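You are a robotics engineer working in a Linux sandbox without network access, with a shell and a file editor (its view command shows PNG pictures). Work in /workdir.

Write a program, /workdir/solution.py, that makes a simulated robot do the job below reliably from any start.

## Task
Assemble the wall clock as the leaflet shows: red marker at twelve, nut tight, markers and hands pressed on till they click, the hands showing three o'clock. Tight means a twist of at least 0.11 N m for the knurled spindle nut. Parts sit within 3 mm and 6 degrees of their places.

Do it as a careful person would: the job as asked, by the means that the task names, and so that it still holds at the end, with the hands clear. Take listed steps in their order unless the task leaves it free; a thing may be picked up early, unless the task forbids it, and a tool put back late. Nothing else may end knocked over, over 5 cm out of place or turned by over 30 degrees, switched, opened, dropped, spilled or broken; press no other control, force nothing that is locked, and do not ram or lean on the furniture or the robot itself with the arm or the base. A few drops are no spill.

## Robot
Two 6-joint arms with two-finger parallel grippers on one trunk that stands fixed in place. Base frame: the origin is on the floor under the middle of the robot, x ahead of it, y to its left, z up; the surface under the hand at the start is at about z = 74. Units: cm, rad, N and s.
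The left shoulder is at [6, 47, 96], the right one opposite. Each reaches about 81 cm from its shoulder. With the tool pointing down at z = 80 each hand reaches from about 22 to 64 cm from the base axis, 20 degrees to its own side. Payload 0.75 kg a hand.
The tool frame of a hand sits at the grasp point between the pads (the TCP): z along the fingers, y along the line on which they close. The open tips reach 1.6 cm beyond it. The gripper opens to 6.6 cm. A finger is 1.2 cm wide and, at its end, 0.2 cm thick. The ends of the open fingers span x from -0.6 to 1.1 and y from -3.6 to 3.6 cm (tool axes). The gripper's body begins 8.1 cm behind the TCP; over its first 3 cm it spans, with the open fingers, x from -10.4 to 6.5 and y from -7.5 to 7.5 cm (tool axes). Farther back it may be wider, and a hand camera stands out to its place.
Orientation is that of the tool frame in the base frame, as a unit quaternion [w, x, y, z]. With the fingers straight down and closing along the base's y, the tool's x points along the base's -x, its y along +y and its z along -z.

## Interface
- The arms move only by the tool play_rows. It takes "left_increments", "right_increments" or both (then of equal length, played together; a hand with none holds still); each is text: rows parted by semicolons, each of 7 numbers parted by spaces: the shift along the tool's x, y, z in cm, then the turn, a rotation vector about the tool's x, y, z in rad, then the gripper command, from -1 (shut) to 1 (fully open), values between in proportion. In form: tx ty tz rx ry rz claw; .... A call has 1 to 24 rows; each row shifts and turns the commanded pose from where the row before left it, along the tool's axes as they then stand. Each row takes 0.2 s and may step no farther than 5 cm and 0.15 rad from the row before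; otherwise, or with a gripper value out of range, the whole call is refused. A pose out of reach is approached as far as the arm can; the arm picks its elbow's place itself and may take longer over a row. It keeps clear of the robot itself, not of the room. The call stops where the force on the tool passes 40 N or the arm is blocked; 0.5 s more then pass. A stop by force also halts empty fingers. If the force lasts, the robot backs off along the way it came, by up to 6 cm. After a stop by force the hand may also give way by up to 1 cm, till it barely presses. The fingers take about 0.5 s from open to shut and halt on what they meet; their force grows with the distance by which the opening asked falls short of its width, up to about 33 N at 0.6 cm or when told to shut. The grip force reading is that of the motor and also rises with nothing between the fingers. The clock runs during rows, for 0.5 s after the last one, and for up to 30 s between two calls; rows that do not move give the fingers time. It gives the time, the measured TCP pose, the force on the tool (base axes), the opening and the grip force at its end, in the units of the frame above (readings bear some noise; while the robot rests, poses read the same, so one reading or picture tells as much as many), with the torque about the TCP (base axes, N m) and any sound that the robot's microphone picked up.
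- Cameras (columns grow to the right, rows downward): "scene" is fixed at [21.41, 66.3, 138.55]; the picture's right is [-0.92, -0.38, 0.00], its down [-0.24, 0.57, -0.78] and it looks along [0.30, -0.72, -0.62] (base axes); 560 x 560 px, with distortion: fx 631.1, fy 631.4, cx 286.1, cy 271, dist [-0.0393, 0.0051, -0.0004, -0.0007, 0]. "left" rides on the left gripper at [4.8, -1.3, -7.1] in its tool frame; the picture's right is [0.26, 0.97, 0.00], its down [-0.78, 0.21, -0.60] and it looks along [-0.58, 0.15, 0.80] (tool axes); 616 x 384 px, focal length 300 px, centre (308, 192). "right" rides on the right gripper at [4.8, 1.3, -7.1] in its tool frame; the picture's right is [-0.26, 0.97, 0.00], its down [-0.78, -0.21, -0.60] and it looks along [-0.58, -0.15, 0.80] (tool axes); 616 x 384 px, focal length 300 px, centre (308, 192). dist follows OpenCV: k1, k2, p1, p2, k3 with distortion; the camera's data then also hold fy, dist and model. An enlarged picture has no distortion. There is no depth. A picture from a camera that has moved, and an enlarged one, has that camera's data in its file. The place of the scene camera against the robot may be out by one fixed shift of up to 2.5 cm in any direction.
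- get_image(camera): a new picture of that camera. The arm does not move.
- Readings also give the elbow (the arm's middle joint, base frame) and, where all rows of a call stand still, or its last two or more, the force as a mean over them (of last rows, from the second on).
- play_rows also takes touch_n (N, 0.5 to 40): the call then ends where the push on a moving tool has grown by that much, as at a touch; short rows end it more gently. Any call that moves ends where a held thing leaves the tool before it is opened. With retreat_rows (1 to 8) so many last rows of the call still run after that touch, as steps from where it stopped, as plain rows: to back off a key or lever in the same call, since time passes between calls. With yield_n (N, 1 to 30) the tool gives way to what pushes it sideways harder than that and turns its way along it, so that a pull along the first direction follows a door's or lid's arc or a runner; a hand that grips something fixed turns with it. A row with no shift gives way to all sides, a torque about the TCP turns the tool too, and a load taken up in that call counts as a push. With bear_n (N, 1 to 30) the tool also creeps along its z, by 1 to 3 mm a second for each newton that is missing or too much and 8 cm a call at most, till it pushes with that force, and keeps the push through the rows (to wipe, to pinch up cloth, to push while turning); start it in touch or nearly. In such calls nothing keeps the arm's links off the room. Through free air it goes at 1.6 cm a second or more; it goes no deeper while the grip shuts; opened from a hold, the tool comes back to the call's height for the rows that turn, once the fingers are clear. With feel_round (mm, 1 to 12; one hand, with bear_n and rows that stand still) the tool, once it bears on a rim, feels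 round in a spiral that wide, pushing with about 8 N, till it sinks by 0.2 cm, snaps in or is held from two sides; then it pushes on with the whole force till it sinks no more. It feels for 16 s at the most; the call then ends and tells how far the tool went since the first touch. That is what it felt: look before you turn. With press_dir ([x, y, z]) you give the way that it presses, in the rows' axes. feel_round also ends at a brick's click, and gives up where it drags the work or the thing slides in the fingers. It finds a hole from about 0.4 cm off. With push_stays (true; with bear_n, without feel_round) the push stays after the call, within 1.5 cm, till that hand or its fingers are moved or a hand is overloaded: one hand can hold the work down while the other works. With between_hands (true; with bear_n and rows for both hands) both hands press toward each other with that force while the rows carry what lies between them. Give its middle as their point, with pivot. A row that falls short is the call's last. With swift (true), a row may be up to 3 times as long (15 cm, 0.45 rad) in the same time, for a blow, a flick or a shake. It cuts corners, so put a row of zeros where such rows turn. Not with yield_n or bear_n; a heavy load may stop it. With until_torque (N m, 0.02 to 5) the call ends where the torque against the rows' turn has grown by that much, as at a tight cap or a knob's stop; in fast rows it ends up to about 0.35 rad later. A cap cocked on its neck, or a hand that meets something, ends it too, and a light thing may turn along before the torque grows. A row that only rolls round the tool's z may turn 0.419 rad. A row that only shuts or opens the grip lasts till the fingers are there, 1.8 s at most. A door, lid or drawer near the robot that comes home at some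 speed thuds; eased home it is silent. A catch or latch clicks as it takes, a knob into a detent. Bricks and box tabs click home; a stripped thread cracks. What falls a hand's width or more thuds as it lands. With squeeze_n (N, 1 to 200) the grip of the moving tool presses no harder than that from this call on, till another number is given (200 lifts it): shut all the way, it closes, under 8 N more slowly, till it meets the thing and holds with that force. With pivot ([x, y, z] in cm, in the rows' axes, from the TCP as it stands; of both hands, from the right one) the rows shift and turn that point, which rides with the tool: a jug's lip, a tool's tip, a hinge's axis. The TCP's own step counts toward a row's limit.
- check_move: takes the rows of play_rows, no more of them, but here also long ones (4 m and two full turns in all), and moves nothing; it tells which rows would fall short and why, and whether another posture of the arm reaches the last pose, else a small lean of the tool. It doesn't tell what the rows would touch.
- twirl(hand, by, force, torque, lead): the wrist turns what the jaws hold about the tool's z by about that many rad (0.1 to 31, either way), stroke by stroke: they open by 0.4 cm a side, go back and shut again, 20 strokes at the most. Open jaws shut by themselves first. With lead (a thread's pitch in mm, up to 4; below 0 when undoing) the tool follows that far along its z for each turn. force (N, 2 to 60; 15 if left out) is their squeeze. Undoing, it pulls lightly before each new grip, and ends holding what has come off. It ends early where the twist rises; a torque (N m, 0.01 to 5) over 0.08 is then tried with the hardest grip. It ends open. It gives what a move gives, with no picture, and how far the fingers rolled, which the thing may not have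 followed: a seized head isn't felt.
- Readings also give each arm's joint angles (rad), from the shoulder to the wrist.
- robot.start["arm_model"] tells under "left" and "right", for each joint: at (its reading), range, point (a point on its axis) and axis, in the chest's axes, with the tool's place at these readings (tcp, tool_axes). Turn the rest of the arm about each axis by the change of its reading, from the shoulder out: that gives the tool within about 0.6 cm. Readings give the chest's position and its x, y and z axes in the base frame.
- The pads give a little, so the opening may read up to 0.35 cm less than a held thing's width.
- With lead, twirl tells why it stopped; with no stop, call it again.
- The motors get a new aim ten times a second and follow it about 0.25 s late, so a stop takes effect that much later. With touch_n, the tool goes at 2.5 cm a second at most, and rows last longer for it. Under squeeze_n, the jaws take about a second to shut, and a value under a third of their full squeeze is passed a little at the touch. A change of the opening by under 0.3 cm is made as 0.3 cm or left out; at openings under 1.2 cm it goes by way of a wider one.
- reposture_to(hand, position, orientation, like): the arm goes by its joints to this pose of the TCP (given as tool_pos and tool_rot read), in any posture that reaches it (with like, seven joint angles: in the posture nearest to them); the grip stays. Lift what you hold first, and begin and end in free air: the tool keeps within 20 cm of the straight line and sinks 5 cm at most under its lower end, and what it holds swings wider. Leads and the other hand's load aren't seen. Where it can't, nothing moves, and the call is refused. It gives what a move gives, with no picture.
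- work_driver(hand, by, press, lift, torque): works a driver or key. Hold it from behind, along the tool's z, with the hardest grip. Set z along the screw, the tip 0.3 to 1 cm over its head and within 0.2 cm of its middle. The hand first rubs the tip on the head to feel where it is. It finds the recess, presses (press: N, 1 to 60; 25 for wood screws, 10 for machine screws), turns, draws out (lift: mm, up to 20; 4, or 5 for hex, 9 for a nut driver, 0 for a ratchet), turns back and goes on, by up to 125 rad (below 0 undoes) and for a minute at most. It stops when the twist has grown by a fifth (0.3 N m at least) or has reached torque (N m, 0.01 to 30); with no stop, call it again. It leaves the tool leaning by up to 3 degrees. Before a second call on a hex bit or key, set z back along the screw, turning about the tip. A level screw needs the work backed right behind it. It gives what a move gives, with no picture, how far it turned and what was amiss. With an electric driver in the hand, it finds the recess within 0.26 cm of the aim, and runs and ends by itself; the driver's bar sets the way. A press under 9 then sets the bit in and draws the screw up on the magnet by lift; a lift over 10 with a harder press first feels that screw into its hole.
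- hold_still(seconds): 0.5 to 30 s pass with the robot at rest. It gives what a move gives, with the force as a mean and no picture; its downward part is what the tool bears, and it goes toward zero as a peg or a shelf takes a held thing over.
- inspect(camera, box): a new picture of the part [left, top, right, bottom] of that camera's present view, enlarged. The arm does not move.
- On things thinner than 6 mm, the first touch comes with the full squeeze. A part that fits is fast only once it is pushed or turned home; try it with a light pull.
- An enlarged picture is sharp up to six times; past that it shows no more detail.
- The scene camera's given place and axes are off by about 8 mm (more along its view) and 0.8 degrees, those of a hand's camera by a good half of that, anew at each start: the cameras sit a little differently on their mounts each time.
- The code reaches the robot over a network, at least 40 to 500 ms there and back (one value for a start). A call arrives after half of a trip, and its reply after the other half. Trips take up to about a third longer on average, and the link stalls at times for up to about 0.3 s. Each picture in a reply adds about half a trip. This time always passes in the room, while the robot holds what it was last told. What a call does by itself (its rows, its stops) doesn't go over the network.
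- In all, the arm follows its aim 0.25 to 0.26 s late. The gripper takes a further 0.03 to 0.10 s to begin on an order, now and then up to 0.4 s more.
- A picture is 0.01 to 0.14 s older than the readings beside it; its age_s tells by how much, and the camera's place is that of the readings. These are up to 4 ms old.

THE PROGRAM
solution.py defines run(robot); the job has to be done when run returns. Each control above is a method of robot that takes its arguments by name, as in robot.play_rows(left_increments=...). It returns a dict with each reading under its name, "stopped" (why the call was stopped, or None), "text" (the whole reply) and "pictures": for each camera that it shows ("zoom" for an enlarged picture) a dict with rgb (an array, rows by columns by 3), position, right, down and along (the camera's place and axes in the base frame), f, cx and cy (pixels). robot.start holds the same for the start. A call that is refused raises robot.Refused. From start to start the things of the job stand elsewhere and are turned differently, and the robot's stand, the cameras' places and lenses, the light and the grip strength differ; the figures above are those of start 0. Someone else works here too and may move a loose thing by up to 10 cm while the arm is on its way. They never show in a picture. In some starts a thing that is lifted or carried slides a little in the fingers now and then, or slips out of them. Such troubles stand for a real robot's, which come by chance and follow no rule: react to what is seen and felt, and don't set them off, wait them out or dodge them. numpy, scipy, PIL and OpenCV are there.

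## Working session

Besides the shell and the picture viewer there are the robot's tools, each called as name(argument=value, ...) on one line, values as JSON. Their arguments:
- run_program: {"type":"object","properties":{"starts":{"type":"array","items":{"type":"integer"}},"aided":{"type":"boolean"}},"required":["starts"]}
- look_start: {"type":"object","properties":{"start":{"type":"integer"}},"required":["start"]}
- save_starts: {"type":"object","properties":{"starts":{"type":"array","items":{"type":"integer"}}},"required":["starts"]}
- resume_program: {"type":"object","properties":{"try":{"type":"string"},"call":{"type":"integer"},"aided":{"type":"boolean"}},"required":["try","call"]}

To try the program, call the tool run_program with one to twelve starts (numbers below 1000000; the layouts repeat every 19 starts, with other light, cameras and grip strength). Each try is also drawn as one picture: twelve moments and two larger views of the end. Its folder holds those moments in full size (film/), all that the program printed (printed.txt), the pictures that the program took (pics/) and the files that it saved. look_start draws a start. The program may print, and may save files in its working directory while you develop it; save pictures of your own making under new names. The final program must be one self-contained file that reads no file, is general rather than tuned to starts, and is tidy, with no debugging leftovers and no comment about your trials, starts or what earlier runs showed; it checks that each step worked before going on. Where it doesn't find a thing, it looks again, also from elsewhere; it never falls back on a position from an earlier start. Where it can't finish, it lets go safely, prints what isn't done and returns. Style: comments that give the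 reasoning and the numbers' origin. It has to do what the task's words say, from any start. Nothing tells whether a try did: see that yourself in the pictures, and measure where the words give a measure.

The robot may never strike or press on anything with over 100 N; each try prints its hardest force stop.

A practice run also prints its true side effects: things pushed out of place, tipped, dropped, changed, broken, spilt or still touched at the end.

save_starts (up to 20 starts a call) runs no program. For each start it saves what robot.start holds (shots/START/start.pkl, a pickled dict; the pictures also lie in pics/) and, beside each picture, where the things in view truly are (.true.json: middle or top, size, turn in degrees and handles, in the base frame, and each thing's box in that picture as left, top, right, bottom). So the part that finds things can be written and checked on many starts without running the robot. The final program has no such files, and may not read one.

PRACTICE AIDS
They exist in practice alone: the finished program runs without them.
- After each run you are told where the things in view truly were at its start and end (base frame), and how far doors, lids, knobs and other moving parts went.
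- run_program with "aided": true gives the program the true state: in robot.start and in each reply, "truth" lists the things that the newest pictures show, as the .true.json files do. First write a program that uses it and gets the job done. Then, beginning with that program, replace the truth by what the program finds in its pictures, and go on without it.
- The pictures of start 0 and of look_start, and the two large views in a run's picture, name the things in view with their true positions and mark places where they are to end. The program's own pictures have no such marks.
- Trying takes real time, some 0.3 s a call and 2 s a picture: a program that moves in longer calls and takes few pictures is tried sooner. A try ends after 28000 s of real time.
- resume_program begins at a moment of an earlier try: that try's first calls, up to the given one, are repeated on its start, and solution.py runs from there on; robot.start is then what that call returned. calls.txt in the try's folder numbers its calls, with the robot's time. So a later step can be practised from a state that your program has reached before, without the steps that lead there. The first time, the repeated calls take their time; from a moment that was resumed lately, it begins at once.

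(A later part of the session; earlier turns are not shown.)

```bash
cd /workdir; ls; ls dev dev/src; wc -l dev/src/* dev/*.py; head -60 runs/017_start0/printed.txt; cat solution.py
```

```text
dev
mont.py
pics
runs
shots
solution.py
start0
dev:
__pycache__
base.py
build.sh
cal1.pkl
cal1.py
cal2.py
cal3.py
clock.py
fingerfit.py
kin.py
probe.py
show.py
src
stiff.py
t1.py
tips.py
tips2.pkl

dev/src:
10_geometry.py
20_shapes.py
30_view.py
40_arm.py
45_room.py
50_dial.py
60_cell.py
    91 dev/src/10_geometry.py
    75 dev/src/20_shapes.py
   154 dev/src/30_view.py
   234 dev/src/40_arm.py
    20 dev/src/45_room.py
   137 dev/src/50_dial.py
   121 dev/src/60_cell.py
    40 dev/base.py
    54 dev/cal1.py
    35 dev/cal2.py
    37 dev/cal3.py
   844 dev/clock.py
    41 dev/fingerfit.py
    29 dev/kin.py
    79 dev/probe.py
    32 dev/show.py
    19 dev/stiff.py
    12 dev/t1.py
    17 dev/tips.py
  2071 total
located [0.06 0.   0.01] 0.75
plan 136 [array([-0.38,  0.81,  1.33, -0.62,  0.98,  1.61]), array([-1.  ,  0.98,  0.94,  0.47,  1.16, -1.6 ])] cl 0.31
pick fin [-0.1  0.5 -0.1] F [-1. -0.  2.] w 2.99 
shut [-0.1  0.6 -0.6] F [-2.  1.  2.] w 1.45 
up [-0.9  1.5 26.2] F [ 1. -0. -5.] w 1.45 
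dial [-0.01  0.01 -0.03] [-0.03  0.   -0.  ] (np.int64(169), np.float64(0.2707155922952453))
inhand [-0.1   0.02  0.05] [-1.02 -0.32  0.59] 0.80
put h2 [-1.6  1.4 20. ] F [-4.  6.  2.] w 1.45 
put h1.3 [ 1.6 -0.6 13.1] F [-4.  7.  2.] w 1.45 
put fin4 [-0.1 -0.9 11.4] F [-2.  3.  1.] w 1.45 
in h0.8 [ 0.  -0.5 11. ] F [-2.  3.  1.] w 1.45 
in h0.5 [0.1 0.  6.6] F [ 1. -1.  3.] w 1.45 
in h0.2 [-0.1 -0.3  1.7] F [ 1. -2.  2.] w 1.45 
in h0 [ 0.1 -0.1  1.5] F [-6.  7.  5.] w 1.45 
press [ 0.3 -0.4  1.3] F [-9. 12. 11.] w 1.45 
press [ 0.8 -0.6  1.2] F [-10.   8.  14.] w 1.45 
press [ 1.1 -0.7  1. ] F [-10.  10.  19.] w 1.45 
press [ 1.7 -0.5  0.8] F [-14.  14.  22.] w 1.45 
press [ 1.7 -0.1 -1.4] F [-19.  21.  25.] w 1.45 ['heard: snap']
press [ 2.  -0.1 -1.9] F [-18.  18.  30.] w 1.45 
press [ 1.5  0.3 -1.5] F [-6.  7.  1.] w 1.45 ['stops so far: 1, the hardest at 42 N', 'stopped in row 2 (left hand): the force on the tool passed its limit at 42 N (the readings are from after the stop); the commanded pose is now the measured one']
press [ 1.5  0.2 -1.5] F [-4.  3.  4.] w 1.45 ['stops so far: 1, the hardest at 42 N']
ease [-3.2  5.3 -0.9] F [ 10. -17. -12.] w 1.45 ['stops so far: 1, the hardest at 42 N']
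open [-1.9  4.  17.8] F [ 2. -5. -3.] w 2.94 ['stops so far: 1, the hardest at 42 N']
dial [-0.43  0.6   0.04] [0.02 0.12 0.62] (np.int64(233), np.float64(0.2593276618970957))
TRUTH ([44.4, 2.6, 77.7], 30.0, 0, [76.5, 78.9])
located [0.2  0.24 0.01] 0.27
located [ 0.1   0.02 -0.01] 0.84
58.91058045418321
plan 8 [array([-0.46,  0.91,  1.38, -0.99,  1.17,  2.12]), array([-0.68,  0.98,  1.05, -0.85,  1.13, -1.44])] cl 0.19
pick fin [ 2.1 -2.5  8.2] F [-11.   8.  19.] w 2.83 ['stops so far: 1, the hardest at 42 N']
shut [ 5.2 -4.8  9. ] F [-6.  2. 15.] w 1.38 ['stops so far: 1, the hardest at 42 N']
up [ 7.7 -3.8 20.9] F [-5.  3.  1.] w 0.0 ['stops so far: 1, the hardest at 42 N', 'stopped in row 4 (left hand): the held thing left the tool; the commanded pose is now the measured one']
dial [ 0.04 -0.01 -0.02] [-0.08 -0.   -0.08] (np.int64(125), np.float64(0.24318651919216205))
inhand [0.06 0.   0.02] [ 0.   -0.94  0.  ] 0.06
put h2 [-0.5 -1.1 22.7] F [ 2. -2.  3.] w 0.0 ['stops so far: 1, the hardest at 42 N']
put h1.3 [-1.5  0.9 10. ] F [-3.  2.  3.] w 0.0 ['stops so far: 1, the hardest at 42 N']
put fin1 [0.1 0.1 8.7] F [ 0. -1.  2.] w 0.0 ['stops so far: 1, the hardest at 42 N']
in h0.8 [0.1 0.2 8.4] F [ 1. -0.  0.] w 0.0 ['stops so far: 1, the hardest at 42 N']
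in h0.5 [0.7 0.  7.6] F [ 3. -2.  2.] w 0.0 ['stops so far: 1, the hardest at 42 N']
in h0.2 [-0.1  0.4  1.7] F [-1.  2.  1.] w 0.0 ['stops so far: 1, the hardest at 42 N']
in h0 [-0.2  0.2 -0.3] F [-2.  1.  2.] w 0.0 ['stops so far: 1, the hardest at 42 N']
press [-0.1 -0.6 -0.5] F [-0.  3.  7.] w 0.0 ['stops so far: 1, the hardest at 42 N']
press [ 0.1 -1.2 -0.4] F [-4.  8. 10.] w 0.0 ['stops so far: 1, the hardest at 42 N']
press [ 0.3 -1.7 -0.7] F [-9. 11. 14.] w 0.0 ['stops so far: 1, the hardest at 42 N']
press [ 0.9 -2.5 -0.7] F [-9. 11. 18.] w 0.0 ['stops so far: 1, the hardest at 42 N']
press [ 1.8 -3.9 -0.4] F [-11.  16.  22.] w 0.0 ['stops so far: 1, the hardest at 42 N']
press [ 2.1 -5.  -0.5] F [-7. 12. 23.] w 0.0 ['stops so far: 1, the hardest at 42 N']
press [ 3.5 -6.7 -0.3] F [-13.  17.  27.] w 0.0 ['stops so far: 1, the hardest at 42 N']
press [ 4.2 -7.6 -0.2] F [-14.  19.  29.] w 0.0 ['stops so far: 1, the hardest at 42 N']
ease [ 2.2 -4.5 -0.4] F [12. -9.  4.] w 0.0 ['stops so far: 1, the hardest at 42 N']
open [ 3.3 -1.7 -0.4] F [10. -7.  4.] w 2.94 ['stops so far: 1, the hardest at 42 N']
dial [-0.    0.01  0.  ] [-0.17  0.02  0.09] (np.int64(115), np.float64(0.2862792851487841))
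TRUTH ([44.4, 2.5, 77.7], 30.0, 0, [76.5, 78.9])
import sys; sys.path.insert(0,'/workdir/dev')
from probe import *
def run(robot):
    c=start0(robot); L,R=c.arms; a=L; lv=c.level
    try:
      for n,(T,hour) in enumerate(((pose([51.6,17.9,lv+1.5]),8),(pose([41.9,10.2,lv+.8])@turn(2,59)@turn(1,-90)@pose([0,0,-.2]),7))):
        if n==1:
            v=[locate(c,a,'round','black',T@turn(1,k)@pose([0,0,-.4*(k>0)])) for k in (0,180)]; vv=a.look(); T=max(v,key=lambda F:outline_score([(vv,SHAPES['round'])],'black',F)); print(heading(T[:,2]))
        else: T=locate(c,a,'round','black',T)
        mid=apply(T,[0,0,.85])
        if n==0: Gs=[pose(mid)@pointing(y,t)@pose([0,0,.35]) for y in range(0,360,20) for t in (28,)]
        else: Gs=[pose(mid)@pointing(heading(T[:,2])+y,t)@pose([0,0,.35]) for y,t in ((0,-41),(180,49))]
        S=c.dial.pose@socket(hour)
        G,P=best(c,a,[(g,S@turn(2,s)@inv(T)@g) for g in Gs for s in range(0,360,15)]); H=inv(T)@G; spin=inv(S)@P@inv(H)
        a.open_to(3.0); c.travel(a,raised(G,4)); descend(a,G,(2.0,0.8,0.3,0),'pick',quiet=True)
        a.open_to(0); sayp(a,'shut',G); H=held(T,a.grip(),[0,0,.85]); a.lift(3); sayp(a,'up',G)
        c.travel(a,raised(S@spin@H,5)); look_dial(c,a); H=inhand(a,'round','black',H); S=c.dial.pose@socket(hour); P=S@spin@H; pt=apply(inv(H),[0,0,-1])
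        a.slide(raised(P,3)); descend(a,P,(2,1.3),'put',pt,0.07); descend(a,P,(0.8,0.5,0.2,0),'in',pt); PICS.append((a.look(),))
        for k in range(8):
            a.play([raised(a.aim,-.25),raised(a.aim,-.5)]); sayp(a,'press',P,pt)
            if 'click' in a.reply['text']: break
        PICS.append((a.look(),))
        a.play([raised(a.aim,.5*k+.5)]); sayp(a,'ease',P); a.open_to(3); sayp(a,'open',P); a.lift(4); look_dial(c,a); PICS.append((a.look(),)); tr(robot,a,'round',S[:3,3])
    finally: dump(PICS,'pics.pkl')
```

```bash
cd /workdir; cat dev/src/10_geometry.py dev/src/20_shapes.py dev/src/30_view.py 2>/dev/null || (ls dev/src; cat dev/src/10* dev/src/20* dev/src/30*)
```

```text
from contextlib import suppress

import cv2
import numpy as np
from scipy.optimize import least_squares
from scipy.spatial.transform import Rotation

UP = np.array([0.0, 0.0, 1.0])
rad, deg, norm = np.radians, np.degrees, np.linalg.norm


class Trouble(Exception):
    """A step did not work; the caller looks again and has another go."""


# --------------------------------------------------------------------------
# Poses: 4 x 4 matrices, in cm
# --------------------------------------------------------------------------

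def pose(p=(0, 0, 0), R=None):
    T = np.eye(4)
    T[:3, 3] = p
    if R is not None:
        T[:3, :3] = R
    return T


def turn(axis, angle):
    """A turn by `angle` degrees about axis 0, 1 or 2."""
    c, s = np.cos(rad(angle)), np.sin(rad(angle))
    i, j = (axis + 1) % 3, (axis + 2) % 3
    T = np.eye(4)
    T[i, i], T[i, j], T[j, i], T[j, j] = c, -s, s, c
    return T


def twist(x):
    """The pose with shift x[:3] and rotation vector x[3:]."""
    return pose(x[:3], Rotation.from_rotvec(x[3:]).as_matrix())


def untwist(T):
    return np.r_[T[:3, 3], Rotation.from_matrix(T[:3, :3]).as_rotvec()]


def inv(T):
    return pose(-T[:3, :3].T @ T[:3, 3], T[:3, :3].T)


def apply(T, points):
    return np.asarray(points, float) @ T[:3, :3].T + T[:3, 3]


def shifted(T, by):
    return pose(by) @ T


def raised(T, by):
    return shifted(T, UP * by)


def heading(v):
    return deg(np.arctan2(v[1], v[0]))


def wrap(angle, period=360):
    return (angle + period / 2) % period - period / 2


def angle_between(a, b):
    return deg(np.arccos(np.clip(a @ b / norm(a) / norm(b), -1, 1)))


def pointing(yaw, tilt=0.0, lean=0.0):
    """Fingers down, the camera on the side away from heading `yaw`.

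    With tilt > 0 the fingers point ahead along that heading, which brings the
    camera low; with tilt < 0 the block opposite the camera comes low. `lean`
    tips the closing line out of the level.
    """
    return turn(2, yaw) @ turn(0, lean) @ turn(1, 180 - tilt)


def box(x, y, z):
    return np.array([[a, b, c] for a in x for b in y for c in z], float)


def drum(*rings):
    """Points of a convex turned piece, from (radius, z) rings."""
    a = np.linspace(0, 2 * np.pi, 40, endpoint=False)
    return np.vstack([np.c_[r * np.cos(a), r * np.sin(a), z + 0 * a] for r, z in rings])
# --------------------------------------------------------------------------
# Shapes, as convex pieces; all measured in enlarged pictures
# --------------------------------------------------------------------------

DIAL_RADIUS, DIAL_HEIGHT, SOCKET_RING = 11.0, 2.6, 9.0

# Hue (degrees from red) and saturation of the parts under white light.
HUES = {"red": (0, 0.75), "orange": (22, 0.68), "brass": (41, 0.53), "yellow": (49, 0.65),
        "green": (128, 0.43), "teal": (178, 0.5), "blue": (-135, 0.62), "wood": (34, 0.18)}
EDGE = 0.15                   # a clear edge: this fall in likeness within two pixels


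def block(*rings):
    """Points of a convex square piece, from (half width, z) rings."""
    return np.vstack([box([-half, half], [-half, half], [z]) for half, z in rings])


def blade(*stations):
    """Points of a clock hand's blade, from (x, half width) stations."""
    return np.vstack([box([x], [-half, half], [0.1, 0.25]) for x, half in stations])


# A marker's origin is under its head, that of the others under the middle of
# the hole; z is up when fitted, and the hands point along x.
SHAPES = {
    "round": [drum((0.75, 0), (0.8, 0.05), (0.8, 1.25), (0.65, 1.4)),
              drum((0.3, -1.0), (0.39, -0.9), (0.39, 0))],
    "square": [block((0.8, 0), (0.9, 0.1), (0.9, 1.33), (0.83, 1.4)),
               block((0.4, -1.0), (0.49, -0.9), (0.49, 0))],
    "rosette": [drum((2.2, 0), (2.2, 0.7), (2.1, 0.8))],
    "nut": [drum((1.08, 0), (1.18, 0.1), (1.18, 0.85), (1.08, 0.95))],
    "hour hand": [drum((0.7, 0), (0.7, 0.9)), blade((0, 0.46), (4.2, 0.3), (5.0, 0.01)),
                  blade((-1.9, 0.35), (0, 0.35))],
    "minute hand": [drum((0.7, 0), (0.7, 1.1), (0.6, 1.2)), blade((0, 0.36), (6.8, 0.24), (7.6, 0.01)),
                    blade((-2.0, 0.27), (0, 0.27))],
}


def fingers(width, length=3.0):
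    """The fingers' last cm in the grip frame (origin between the very tips)."""
    bulge = 0.19 if length <= 3 else 0.34
    return [np.vstack([box([-0.5, 0.5], side * (width / 2 + np.array([-0.01, 0.16])), [0]),
                       box([-0.5 - 0.353 * length, 0.5 + bulge * length],
                           side * (width / 2 + np.array([0.097 * length, 0.16 + 0.452 * length])),
                           [-length])]) for side in (-1, 1)]


def skin(corners_a, corners_b, step):
    """Points `step` apart over the faces of a piece that tapers from one outline to another."""
    def ring(corners):
        return np.vstack([np.linspace(a, b, int(norm(b - a) / step) + 1, endpoint=False)
                          for a, b in zip(corners, np.roll(corners, -1, 0))])
    rings = int(norm(corners_b - corners_a, axis=1).max() / step) + 2
    return np.vstack([ring(corners) for corners in np.linspace(corners_a, corners_b, rings)])


def bar(outline, half, step=1.2):
    """The skin of a bar along y, from its outline in x and z."""
    return skin(*(np.array([[x, y, z] for x, z in outline]) for y in (-half, half)), step)


# The gripper's bulk, measured in the scene camera's pictures: the camera, the
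# fingers' rail, and the block that stands out opposite the camera.
BODY = np.vstack([bar([(3.4, -8.0), (5.2, -8.6), (6.2, -9.8), (4.6, -11)], 3.5),
                  bar([(2.7, -9), (-2.2, -9), (-2.2, -12), (2.7, -12)], 7.5, 2),
                  bar([(-2.2, -9.6), (-10.7, -11.1), (-12.3, -13.7), (-8, -15.8)], 2.3)])
FINGER = np.vstack([skin(*fingers(0)[1].reshape(2, 4, 3)[:, [0, 1, 3, 2]], 0.3),
                    skin(*np.array([[[x, y, z] for x, y in ((x0, y0), (x0, y1), (x1, y1), (x1, y0))]
                                    for x0, x1, y0, y1, z in ((-1.6, 1.1, 0.3, 1.5, -3),
                                                              (-3.1, 2.7, 0.6, 2.9, -6.7))]), 0.7)])


def finger_skin(width):
    one = FINGER + [0, width / 2, 0]
    return np.vstack([one, one * [1, -1, 1]])
# --------------------------------------------------------------------------
# Pictures, and fitting the outline of a known shape to them
# --------------------------------------------------------------------------

class View:
    """A picture, the pose of its camera, and the pixels that the hand hides."""

    def __init__(self, picture, camera, white=1.0):
        self.rgb, self.white = picture["rgb"], white
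        self.f = picture["f"]
        # The given centre counts from the picture's edge, arrays from the
        # middle of the first pixel.
        self.centre = np.array([picture["cx"], picture["cy"]]) - 0.5
        self.camera = camera
        self.hidden = np.zeros(self.rgb.shape[:2], np.uint8)
        self.maps = {}

    def project(self, points):
        c = (np.asarray(points) - self.camera[:3, 3]) @ self.camera[:3, :3]
        return c[..., :2] / np.maximum(c[..., 2:], 0.3) * self.f + self.centre

    def on_plane(self, uv, plane):
        """Where pixels' rays meet z = 0 of the frame `plane`, in that frame."""
        T = inv(plane) @ self.camera
        uv = (np.atleast_2d(uv) - self.centre) / self.f
        rays = np.c_[uv, np.ones(len(uv))] @ T[:3, :3].T
        return T[:3, 3] - rays * T[2, 3] / np.minimum(rays[:, 2:], -1e-3)

    def cover(self, pieces, T, margin):
        """The mask of convex pieces at pose T, grown by `margin` pixels."""
        mask = np.zeros_like(self.hidden)
        for piece in pieces:
            hull = cv2.convexHull(np.round(self.project(apply(T, piece))).astype(np.int32))
            cv2.fillConvexPoly(mask, hull, 1)
            if margin >= 1:
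                cv2.polylines(mask, [hull], True, 1, int(2 * margin))
        return mask

    def shows(self, uv):
        u, v = np.round(np.atleast_2d(uv)).astype(int).T
        h, w = self.hidden.shape
        inside = (u > 1) & (v > 1) & (u < w - 2) & (v < h - 2)
        return inside & (self.hidden[v.clip(0, h - 1), u.clip(0, w - 1)] == 0)

    def flat(self, plane, half, scale, image=None):
        """The picture laid onto a square of `plane`, and where that is valid.

        Columns follow the plane's x and rows its -y, `scale` pixels to the cm.
        """
        n = int(2 * half * scale)
        x, y = np.meshgrid(np.arange(n) / scale - half, half - np.arange(n) / scale)
        uv = self.project(apply(plane, np.dstack([x, y, 0 * x]))).astype(np.float32)
        image = self.rgb if image is None else image
        return (cv2.remap(image, uv, None, cv2.INTER_LINEAR),
                cv2.remap(1 - self.hidden, uv, None, cv2.INTER_NEAREST))

    def likeness(self, colour):
        """Per pixel, about 1 on a thing of this colour and 0 on the board."""
        if colour not in self.maps:
            rgb = cv2.GaussianBlur(np.float32(self.rgb / self.white), (0, 0), 0.8)
            grey = rgb.mean(2)
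            if colour == "black":
                like = 1 - grey / np.median(grey[self.hidden == 0])
            else:
                hue, saturation = HUES[colour]
                tint = rgb @ (np.array([2, -1, -1]) / 6 ** 0.5 + 1j * np.array([0, 1, -1]) / 2 ** 0.5)
                tint *= np.exp(-1j * rad(hue)) / (grey + 20) / saturation
                like = np.maximum(tint.real - 1.5 * np.abs(tint.imag), 0)
            self.maps[colour] = like.astype(np.float32)
        return self.maps[colour]


def outline(view, pieces, T, step=3.0):
    """Visible points of a shape's outline (its own frame), pixels and normals."""
    hulls = []
    for piece in pieces:
        uv = view.project(apply(T, piece))
        ring = cv2.convexHull(uv.astype(np.float32), returnPoints=False)[:, 0]
        side = np.roll(uv[ring], -1, 0) - uv[ring]
        length = norm(side, axis=1) + 1e-9
        hulls.append((piece[ring], uv[ring], length, side[:, ::-1] * [1, -1] / length[:, None]))
    found = []
    for k, (corners, _, length, normals) in enumerate(hulls):
        ends = np.cumsum(length)
        at = np.arange(step / 2, min(ends[-1], 4000), step)
        i = np.searchsorted(ends, at)
        share = 1 - (ends[i] - at) / length[i]
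        points = corners[i] + share[:, None] * (np.roll(corners, -1, 0)[i] - corners[i])
        uv, n = view.project(apply(T, points)), normals[i]
        keep = view.shows(uv)
        for j, (_, other, _, out) in enumerate(hulls):
            if j != k:
                keep &= ((uv + 2 * n) @ out.T - (other * out).sum(1)).max(1) > 0
        found.append(np.c_[points, uv, n][keep])
    found = np.vstack(found)
    return found[:, :3], found[:, 3:5], found[:, 5:]


def edge_profiles(view, colour, uv, normals, reach):
    """How sharply the colour ends, at each pixel within `reach` along the normals."""
    steps = np.arange(-reach - 1, reach + 2)
    at = (uv[:, None] + steps[:, None] * normals[:, None]).astype(np.float32)
    like = cv2.remap(view.likeness(colour), at, None, cv2.INTER_LINEAR,
                     borderMode=cv2.BORDER_REPLICATE)
    return like[:, :-2] - like[:, 2:]


def outline_score(sights, colour, T):
    """The share of the outline (0 to 1) that lies on an edge of that colour."""
    hits = []
    for view, pieces in sights:
        _, uv, normals = outline(view, pieces, T)
        if len(uv):
            hits += list(np.clip(edge_profiles(view, colour, uv, normals, 1).max(1) / EDGE, 0, 1))
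    return np.mean(hits) if len(hits) > 8 else 0.0


def fit_outline(sights, colour, T, slack, reaches=(10, 7, 4, 3, 2), prior=None):
    """Move a shape from pose T till its outline lies on the pictures' edges.

    `sights` are pairs of a view and the convex pieces that it shows. `slack` tells how far it is expected to be from `prior` (T if not given):
    three shifts in cm and three turns in degrees, about the axes of the frame
    that T is given in. Gauss-Newton, with wrong edges weighted down.
    """
    slack = np.r_[slack[:3], rad(slack[3:])] + 1e-5
    prior = T if prior is None else prior
    for reach in reaches:
        off = np.r_[T[:3, 3] - prior[:3, 3], untwist(T @ inv(prior))[3:]]
        rows, wanted, weights = [], [], []
        for view, pieces in sights:
            points, uv, normals = outline(view, pieces, T)
            if not len(uv):
                continue
            profile = edge_profiles(view, colour, uv, normals, reach)
            near = 1 - 0.5 * (np.arange(-reach, reach + 1) / reach) ** 2
            k = (profile * near).argmax(1).clip(1, 2 * reach - 1)
            a, b, c = (profile[np.arange(len(k)), k + d] for d in (-1, 0, 1))
            wanted.append(k - reach + np.clip((a - c) / np.minimum(2 * (a - 2 * b + c), -1e-6), -1, 1))
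            # Neighbouring points share their errors: 40 count as independent.
            weights.append(np.clip(b / EDGE, 0, 1) ** 2 * min(1, 40 / len(k)))
            arms = points @ T[:3, :3].T
            moves = [e + 0 * arms for e in np.eye(3)] + [np.cross(e, arms) for e in np.eye(3)]
            rows.append(np.stack([((view.project(arms + T[:3, 3] + 1e-3 * m) - uv) * normals).sum(1)
                                  for m in moves], 1) * 1e3)
        if not rows:
            break
        J, e, w = np.vstack(rows), np.concatenate(wanted), np.concatenate(weights)
        x = np.zeros(6)
        for spread in (reach, reach / 2, reach / 4, reach / 4):
            trust = w / (1 + ((e - J @ x) / spread) ** 2) ** 2
            x = np.linalg.solve((J.T * trust) @ J + np.diag(slack ** -2),
                                (J.T * trust) @ e - off / slack ** 2)
        T = pose(T[:3, 3] + x[:3], twist(x)[:3, :3] @ T[:3, :3])
    return T
```

```bash
cd /workdir; cat dev/src/40_arm.py dev/src/45_room.py dev/src/50_dial.py
```

```text
# --------------------------------------------------------------------------
# The arms
# --------------------------------------------------------------------------

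# Link lengths and the upper arm's kink, from robot.start["arm_model"].
UPPER, KINK, FORE, HAND = np.hypot(30, 6), np.arctan2(6, 30), 30.0, 20.0

# The joints' ranges less a margin, narrowed so that the elbow never gets
# straight (0.2) nor the wrist flat (0): there the arm no longer follows.
JOINT_LOW = np.array([-2.0, -1.7, 0.5, -2.3, 0.33, -2.9])
JOINT_HIGH = np.array([2.0, 1.15, 2.95, 2.3, 2.08, 2.9])

ROW_SHIFT, ROW_TURN = 4.0, 0.14       # a row may step 5 cm and 0.15 rad
FULL_WIDTH = 6.6
SHOULDER = np.eye(6)[1]               # this way the shoulder lowers the arm


def forward(shoulder, q):
    q = deg(q)
    T = pose(shoulder) @ turn(2, q[0]) @ turn(1, q[1] + deg(KINK)) @ pose(UP * UPPER)
    T = T @ turn(1, q[2] - deg(KINK)) @ pose(UP * FORE)
    return T @ turn(2, q[3]) @ turn(1, q[4]) @ turn(2, q[5]) @ pose(UP * HAND)


def inverse(shoulder, T):
    """Joint angles with the elbow up; out of reach, the elbow comes out straight."""
    x, y, z = T[:3, 3] - HAND * T[:3, 2] - shoulder
    swing, out = np.arctan2(y, x), np.hypot(x, y)
    far = np.hypot(out, z)
    upper = np.arctan2(out, z) - np.arccos(min(1, (UPPER ** 2 + far ** 2 - FORE ** 2) / (2 * UPPER * far)))
    fore = np.arctan2(out - UPPER * np.sin(upper), z - UPPER * np.cos(upper))
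    M = (turn(2, deg(swing)) @ turn(1, deg(fore))).T @ T
    return np.array([swing, upper - KINK, fore - upper + KINK, np.arctan2(M[1, 2], M[0, 2]),
                     np.arccos(np.clip(M[2, 2], -1, 1)), np.arctan2(M[2, 1], -M[2, 0])])


class Arm:
    """One arm, told where its fingertips are truly to go.

    The readings are off by some degrees. They are put right by `errors`: six
    joint offsets, a shift of the shoulder and the camera's seat on the wrist,
    which calibrate() finds. `eye` is the camera's pose in the grip frame: the
    tool's axes, with the origin between the ends of the fingers.
    """

    def __init__(self, robot, side):
        self.robot, self.side = robot, side
        self.sign = 1 if side == "left" else -1
        self.shoulder = np.add(robot.start["chest position"], robot.start["arm_model"][side]["point"][1])
        self.errors = np.zeros(15)
        self.claw = 1.0
        self.take(robot.start)
        self.aim, self.anchored = self.tool, False
        self.mount = inv(self.tool) @ self.camera_of(robot.start["pictures"][side])
        # The brightest third of the first picture is mostly the white table.
        rgb = robot.start["pictures"][side]["rgb"].astype(float)
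        light = rgb[rgb.mean(2) > np.percentile(rgb.mean(2), 70)]
        self.white = np.median(light / light.mean(1, keepdims=True), axis=0)
        self.eye = shifted(self.mount, [-0.2, 0, -1.55])

    def take(self, reply):
        self.reply = reply
        w, x, y, z = reply[self.side + "_tool_rot"]
        self.tool = pose(reply[self.side + "_tool_pos"], Rotation.from_quat([x, y, z, w]).as_matrix())
        self.width = reply[self.side + "_gripper_width"]
        self.force = np.array(reply[self.side + "_force"])

    @staticmethod
    def camera_of(picture):
        axes = np.c_[picture["right"], picture["down"], picture["along"]]
        return pose(picture["position"], Rotation.from_matrix(axes).as_matrix())

    def posture(self):
        return inverse(self.shoulder, self.tool)

    def camera(self, q=None, errors=None):
        """Where the camera truly is, now or at the joint readings q."""
        q = self.posture() if q is None else q
        e = self.errors if errors is None else errors
        return forward(self.shoulder + e[6:9], q + e[:6]) @ twist(e[9:]) @ self.mount

    def grip(self, q=None):
        return self.camera(q) @ inv(self.eye)

    def joints(self, grip):
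        """The joint readings that bring the grip frame to this pose."""
        e = self.errors
        tool = grip @ self.eye @ inv(twist(e[9:]) @ self.mount)
        return inverse(self.shoulder + e[6:9], tool) - e[:6]

    def reaches(self, grip):
        q = self.joints(grip)
        return bool((q > JOINT_LOW).all() and (q < JOINT_HIGH).all())

    def play(self, aims, **options):
        """Command these tool poses, a row each; False if that was stopped."""
        rows = []
        for aim in aims:
            step = untwist(inv(self.aim) @ aim)
            for left in range(int(max(norm(step[:3]) / 4.9, norm(step[3:]) / 0.148)) + 1, 0, -1):
                step = untwist(inv(self.aim) @ aim) / left
                rows.append(" ".join(f"{v:.5f}" for v in [*step, self.claw]))
                self.aim = self.aim @ twist(step)
        for first in range(0, len(rows), 24):
            text = ";".join(rows[first:first + 24])
            self.take(self.robot.play_rows(**{self.side + "_increments": text}, **options))
            if self.reply["stopped"]:
                self.aim, self.anchored = self.tool, False
                return False
        return True

    def anchor(self):
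        """Rows add to a command that can't be read; in free air, set it outright."""
        if not self.anchored:
            x, y, z, w = Rotation.from_matrix(self.aim[:3, :3]).as_quat()
            self.take(self.robot.reposture_to(hand=self.side, position=self.aim[:3, 3].tolist(),
                                              orientation=[w, x, y, z],
                                              like=self.reply[self.side + "_joint angles"]))
            self.anchored = True

    def swing(self, stops):
        """Go by the joints through these postures, so the wrist never turns over."""
        path = []
        for a, b in zip(stops, stops[1:]):
            for n in range(2, 100):
                aims = [forward(self.shoulder, q) for q in np.linspace(a, b, n)]
                steps = np.array([untwist(inv(p) @ q) for p, q in zip(aims, aims[1:])])
                if norm(steps[:, :3], axis=1).max() < ROW_SHIFT and norm(steps[:, 3:], axis=1).max() < ROW_TURN:
                    break
            path += aims[1:]
        return self.play(path + path[-1:])

    def slide(self, grip, step=1.0, **options):
        """Go straight to a pose, `step` cm a row.

        The command moves by what is still missing, so that whatever the soft
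        joints lag behind it is made good.
        """
        wanted = forward(self.shoulder, self.joints(grip))
        shift, spin = (wanted - self.tool)[:3, 3], untwist(wanted @ inv(self.tool))[3:]
        n = int(max(norm(shift) / step, norm(spin) / 0.1)) + 1
        return self.play([pose(self.aim[:3, 3] + k * shift,
                               Rotation.from_rotvec(k * spin).as_matrix() @ self.aim[:3, :3])
                          for k in np.arange(1, n + 1) / n], **options)

    def lift(self, by):
        """Go straight up.

        The shoulder sticks till its command is some 0.05 rad ahead. It gets
        that lead first, or the other joints would drag the hand sideways.
        """
        lead = -0.05 * norm((self.tool[:3, 3] - self.shoulder)[:2]) / 55
        n = int(by / 0.7) + 2
        return self.play([forward(self.shoulder, inverse(self.shoulder, raised(self.tool, h)) + lead * SHOULDER)
                          for h in np.linspace(0, by, n)])

    def steer(self, grip, point, height, step=0.5, **options):
        """One step down toward `height` above a pose, and to right over it.

        What counts is where `point` (grip frame) gets to. Its last millimetres
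        sideways are made by the wrist alone, whose joints stick the least; and
        the hand never goes up, as the shoulder would not follow.
        """
        miss = apply(grip, point) - apply(self.grip(), point)
        sink = min(miss[2] + height, 0)
        miss[2] = 0
        if norm(miss) > 0.4:
            return self.slide(raised(grip, self.height_over(grip, point) + sink), step, **options)
        wrist, along = self.aim[:3, 3] - HAND * self.aim[:3, 2], self.aim[:3, 2]
        miss[2] = -miss @ along / min(along[2], -0.6)
        spin = np.cross(along, miss) / (HAND + 1.5 + point[2])
        n = int(-sink / step) + 1
        return self.play([pose(wrist + k * sink * UP, Rotation.from_rotvec(min(1, k * n) * spin).as_matrix())
                          @ shifted(self.aim, -wrist) for k in np.arange(1, n + 1) / n], **options)

    def height_over(self, grip, point):
        return (apply(self.grip(), point) - apply(grip, point))[2]

    def off_line(self, grip, point):
        return norm((apply(self.grip(), point) - apply(grip, point))[:2])

    def open_to(self, width, **options):
        self.claw = float(np.clip(2 * width / FULL_WIDTH - 1, -1, 1))
        self.play([self.aim], **options)

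    def look(self, points=None):
        """A picture; with `points`, enlarged round them if that is worth it."""
        box = None
        if points is not None:
            picture = self.robot.start["pictures"][self.side]
            size = np.array(picture["rgb"].shape[1::-1])
            uv = View(picture, self.camera()).project(points)
            # Past six times an enlargement shows no more.
            half = size / 2 * np.clip(np.max(np.ptp(uv, axis=0) / size), 1 / 6, 1)
            middle = np.clip((uv.min(0) + uv.max(0)) / 2, half, size - half)
            if half[0] < 0.45 * size[0]:
                box = [int(round(v)) for v in (*(middle - half), *(middle + half))]
        if box:
            picture = self.robot.inspect(camera=self.side, box=box)["pictures"]["zoom"]
        else:
            picture = self.robot.get_image(camera=self.side)["pictures"][self.side]
        # The arm creeps, so the picture's own pose is the better reading.
        self.tool = self.camera_of(picture) @ inv(self.mount)
        view = View(picture, self.camera(), self.white)
        view.posture = self.posture()
        view.hidden = view.cover(fingers(self.width, 6.7), self.grip(), view.f / 150)
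        return view

    def facing(self, point, distance, yaw, tilt, above=0.0):
        """The grip pose from which the camera sees `point` that far off.

        The point comes `above` degrees over the picture's middle, where the
        fingers hide less.
        """
        T = pointing(yaw, tilt)
        ray = apply(self.eye, distance * np.array([0, -np.sin(rad(above)), np.cos(rad(above))]))
        return pose(point - T[:3, :3] @ ray, T[:3, :3])

    def find_fingers(self):
        """Measure `eye` from the fingers' outline at three openings."""
        sights = []
        for width in (1.6, 4.0, FULL_WIDTH):
            self.open_to(width)
            self.play([self.aim] * 2)
            view = self.look(apply(self.grip(), box([-2, 2], [-4.5, 4.5], [0])))
            view.camera, view.hidden = self.eye, 0 * view.hidden
            sights.append((view, fingers(self.width)))
        # The camera sits up to 0.8 cm off its drawing, so begin all round.
        fits = [fit_outline(sights, "black", pose([x, y, 0]), [1, 1, 1, 1, 1, 1], (30, 16, 8), np.eye(4))
                for x in (-0.6, 0, 0.6) for y in (-0.6, 0, 0.6)]
        T = max(fits, key=lambda T: outline_score(sights, "black", T))
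        T = fit_outline(sights, "black", T, [1, 1, 1, 1, 1, 1], prior=np.eye(4))
        self.debug = sights, T, outline_score(sights, "black", T)
        self.eye = inv(T) @ self.eye
# --------------------------------------------------------------------------
# What is in the way
# --------------------------------------------------------------------------

def prism(T, half_x, half_y, top, radius=0.0):
    """An upright obstacle: a box about T with rounded corners, up to height `top`."""
    yaw = rad(heading(T[:, 0]))
    return [T[0, 3], T[1, 3], np.cos(yaw), np.sin(yaw), half_x, half_y, radius, top]


def clearance(points, prisms):
    """The least distance from the points to the prisms; below 0 inside one."""
    prisms = np.array(prisms)
    points = points[points[:, 2] < max(prisms[:, 7].max(), points[:, 2].min()) + 3]
    x, y, c, s, half_x, half_y, radius, top = prisms.T[:, :, None]
    dx, dy = points[:, 0] - x, points[:, 1] - y
    u, v = np.abs(c * dx + s * dy) - half_x, np.abs(c * dy - s * dx) - half_y
    side = np.hypot(np.maximum(u, 0), np.maximum(v, 0)) + np.minimum(np.maximum(u, v), 0) - radius
    over = points[:, 2] - top
    return (np.hypot(np.maximum(side, 0), np.maximum(over, 0)) + np.minimum(np.maximum(side, over), 0)).min()
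# --------------------------------------------------------------------------
# The dial
# --------------------------------------------------------------------------

def socket(hour):
    """A socket's mouth in the dial's frame: z up from the face, x toward twelve."""
    return turn(2, -30 * hour) @ pose([SOCKET_RING, 0, 0])


def fit_points(view, points, uv, T):
    """The pose near T at which these points fall on these pixels, and their misses."""
    def misses(x):
        return (view.project(apply(T @ twist(x), points)) - uv).ravel()
    fit = least_squares(misses, np.zeros(6), loss="soft_l1", f_scale=0.5, x_scale=[1, 1, 1, 0.1, 0.1, 0.1])
    return T @ twist(fit.x), norm(fit.fun.reshape(-1, 2), axis=1)


def dark_spots(view):
    """Middles of the compact dark spots that lie on a bright ground."""
    bright = view.rgb.max(2).astype(np.float32)
    white = np.percentile(bright, 97)
    size = int(view.f * 0.15) | 1
    ground = cv2.morphologyEx(cv2.GaussianBlur(bright, (0, 0), 1), cv2.MORPH_CLOSE, np.ones((size, size)))
    dark = ((bright < 0.6 * ground) & (ground > 0.7 * white)).astype(np.uint8)
    spots = []
    for contour in cv2.findContours(dark, cv2.RETR_LIST, cv2.CHAIN_APPROX_NONE)[0]:
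        hull = cv2.convexHull(contour)
        m = cv2.moments(hull)
        if m["m00"] > 25 and cv2.contourArea(contour) > 0.85 * m["m00"] and view.shows(hull[:, 0]).all():
            spots.append([m["m10"] / m["m00"], m["m01"] / m["m00"]])
    return np.array(spots).reshape(-1, 2)


def find_sockets(view, level):
    """The dial's pose, but for whole hours, from its ring of empty sockets."""
    uv = dark_spots(view)
    if len(uv) < 8:
        return None, 0
    spots = view.on_plane(uv, pose(UP * level))
    ring = np.array([socket(hour)[:3, 3] for hour in range(12)])
    best = (0, None, None)
    # Try each pair of spots as neighbours (4.7 cm apart) or as next but one (9 cm).
    for a in spots:
        for b in spots:
            for hour in (1, 2):
                side = ring[hour] - ring[0]
                if abs(norm(b - a) / norm(side) - 1) < 0.2:
                    R = turn(2, heading(b - a) - heading(side))
                    scale = norm(b - a) / norm(side)
                    T = pose(a - apply(R, scale * ring[0])) @ R
                    gaps = norm(apply(T, scale * ring)[:, None] - spots, axis=2)
                    score = np.maximum(1.5 - gaps.min(1), 0).sum()
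                    if score > best[0]:
                        best = (score, raised(T, level), gaps)
    _, T, gaps = best
    if T is None or (gaps.min(1) < 1.5).sum() < 7:
        return None, 0
    hours, nearest = np.flatnonzero(gaps.min(1) < 1.5), gaps.argmin(1)
    for _ in range(3):
        T, misses = fit_points(view, ring[hours], uv[nearest[hours]], T)
        gaps = norm(view.project(apply(T, ring))[:, None] - uv, axis=2)
        hours, nearest = np.flatnonzero(gaps.min(1) < view.f / 200), gaps.argmin(1)
        if len(hours) < 7:
            return None, 0
    return T, len(hours)


class Dial:
    """The dial, known again by its terrazzo pattern once markers fill its sockets."""

    HALF, SCALE = 12, 20          # the map spans 24 cm at 0.5 mm a pixel

    def __init__(self, view, T):
        # Numerals stand 6.4 cm out, at the quarters only. All are of one
        # height, so the two figures of "12" spread the widest.
        flat, valid = view.flat(T, self.HALF, self.SCALE)
        bright = flat.max(2)
        y, x = np.nonzero((bright < 0.68 * np.median(bright[100:-100, 100:-100])) & (valid > 0))
        spots = self.from_map(np.c_[x, y])
        ink = [spots[norm(spots - socket(hour)[:3, 3] * 6.4 / SOCKET_RING, axis=1) < 1.4]
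               for hour in range(12)]
        quarters = max((range(k, 12, 3) for k in range(3)), key=lambda hours: min(len(ink[h]) for h in hours))
        if min(len(ink[hour]) for hour in quarters) < 60:
            raise Trouble("the numerals are not all in view")
        *_, (second, _), (widest, twelve) = sorted((ink[hour].var(0).sum(), hour) for hour in quarters)
        if widest < 1.25 * second:
            raise Trouble("no numeral is clearly the twelve")
        self.pose = T @ turn(2, -30 * twelve)
        self.points, self.looks = self.features(view, self.pose, DIAL_RADIUS - 0.5)

    def from_map(self, uv, half=HALF):
        uv = np.reshape(uv, (-1, 2)) / self.SCALE
        return np.c_[uv[:, 0] - half, half - uv[:, 1], np.zeros(len(uv))]

    def features(self, view, T, radius):
        half = int(radius) + 2
        flat, valid = view.flat(T, half, self.SCALE)
        # The chips are pale; each one's darkest colour channel shows it best.
        keys, looks = cv2.SIFT_create(contrastThreshold=0.02, enable_precise_upscale=True).detectAndCompute(
            flat.min(2), cv2.erode(valid, np.ones((7, 7))))
        if not keys:
            return np.zeros((0, 3)), None
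        points = self.from_map([key.pt for key in keys], half)
        inside = norm(points, axis=1) < radius
        return points[inside], looks[inside]

    def locate(self, view):
        """The dial's pose as this view shows it, or None."""
        T = self.pose
        # First search wide, as it may have been moved; then lay the picture
        # on the pose found, where the pattern has its true shape.
        for radius, miss in ((DIAL_RADIUS + 6, 0.6), (DIAL_RADIUS, 0.15)):
            points, looks = self.features(view, T, radius)
            if len(points) < 15:
                return None
            pairs = np.array([(a.trainIdx, a.queryIdx) for a, b in
                              cv2.BFMatcher().knnMatch(looks, self.looks, k=2)
                              if a.distance < 0.8 * b.distance]).reshape(-1, 2)
            if len(pairs) < 15:
                return None
            known, seen = self.points[pairs[:, 0]], points[pairs[:, 1]]
            _, agree = cv2.findHomography(known[:, :2], seen[:, :2], cv2.RANSAC, miss)
            agree = agree[:, 0] > 0
            if agree.sum() < 15:
                return None
            uv = view.project(apply(T, seen[agree]))
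            (x, y), spin = self.rigid(known[agree], seen[agree])
            T, misses = fit_points(view, known[agree], uv, T @ pose([x, y, 0]) @ turn(2, spin))
        self.debug = agree.sum(), np.median(misses)
        return T if np.median(misses) < view.f / 200 else None

    @staticmethod
    def rigid(a, b):
        a, b = a[:, 0] + 1j * a[:, 1], b[:, 0] + 1j * b[:, 1]
        spin = np.angle(np.vdot(a - a.mean(), b - b.mean()))
        shift = b.mean() - a.mean() * np.exp(1j * spin)
        return (shift.real, shift.imag), deg(spin)
```

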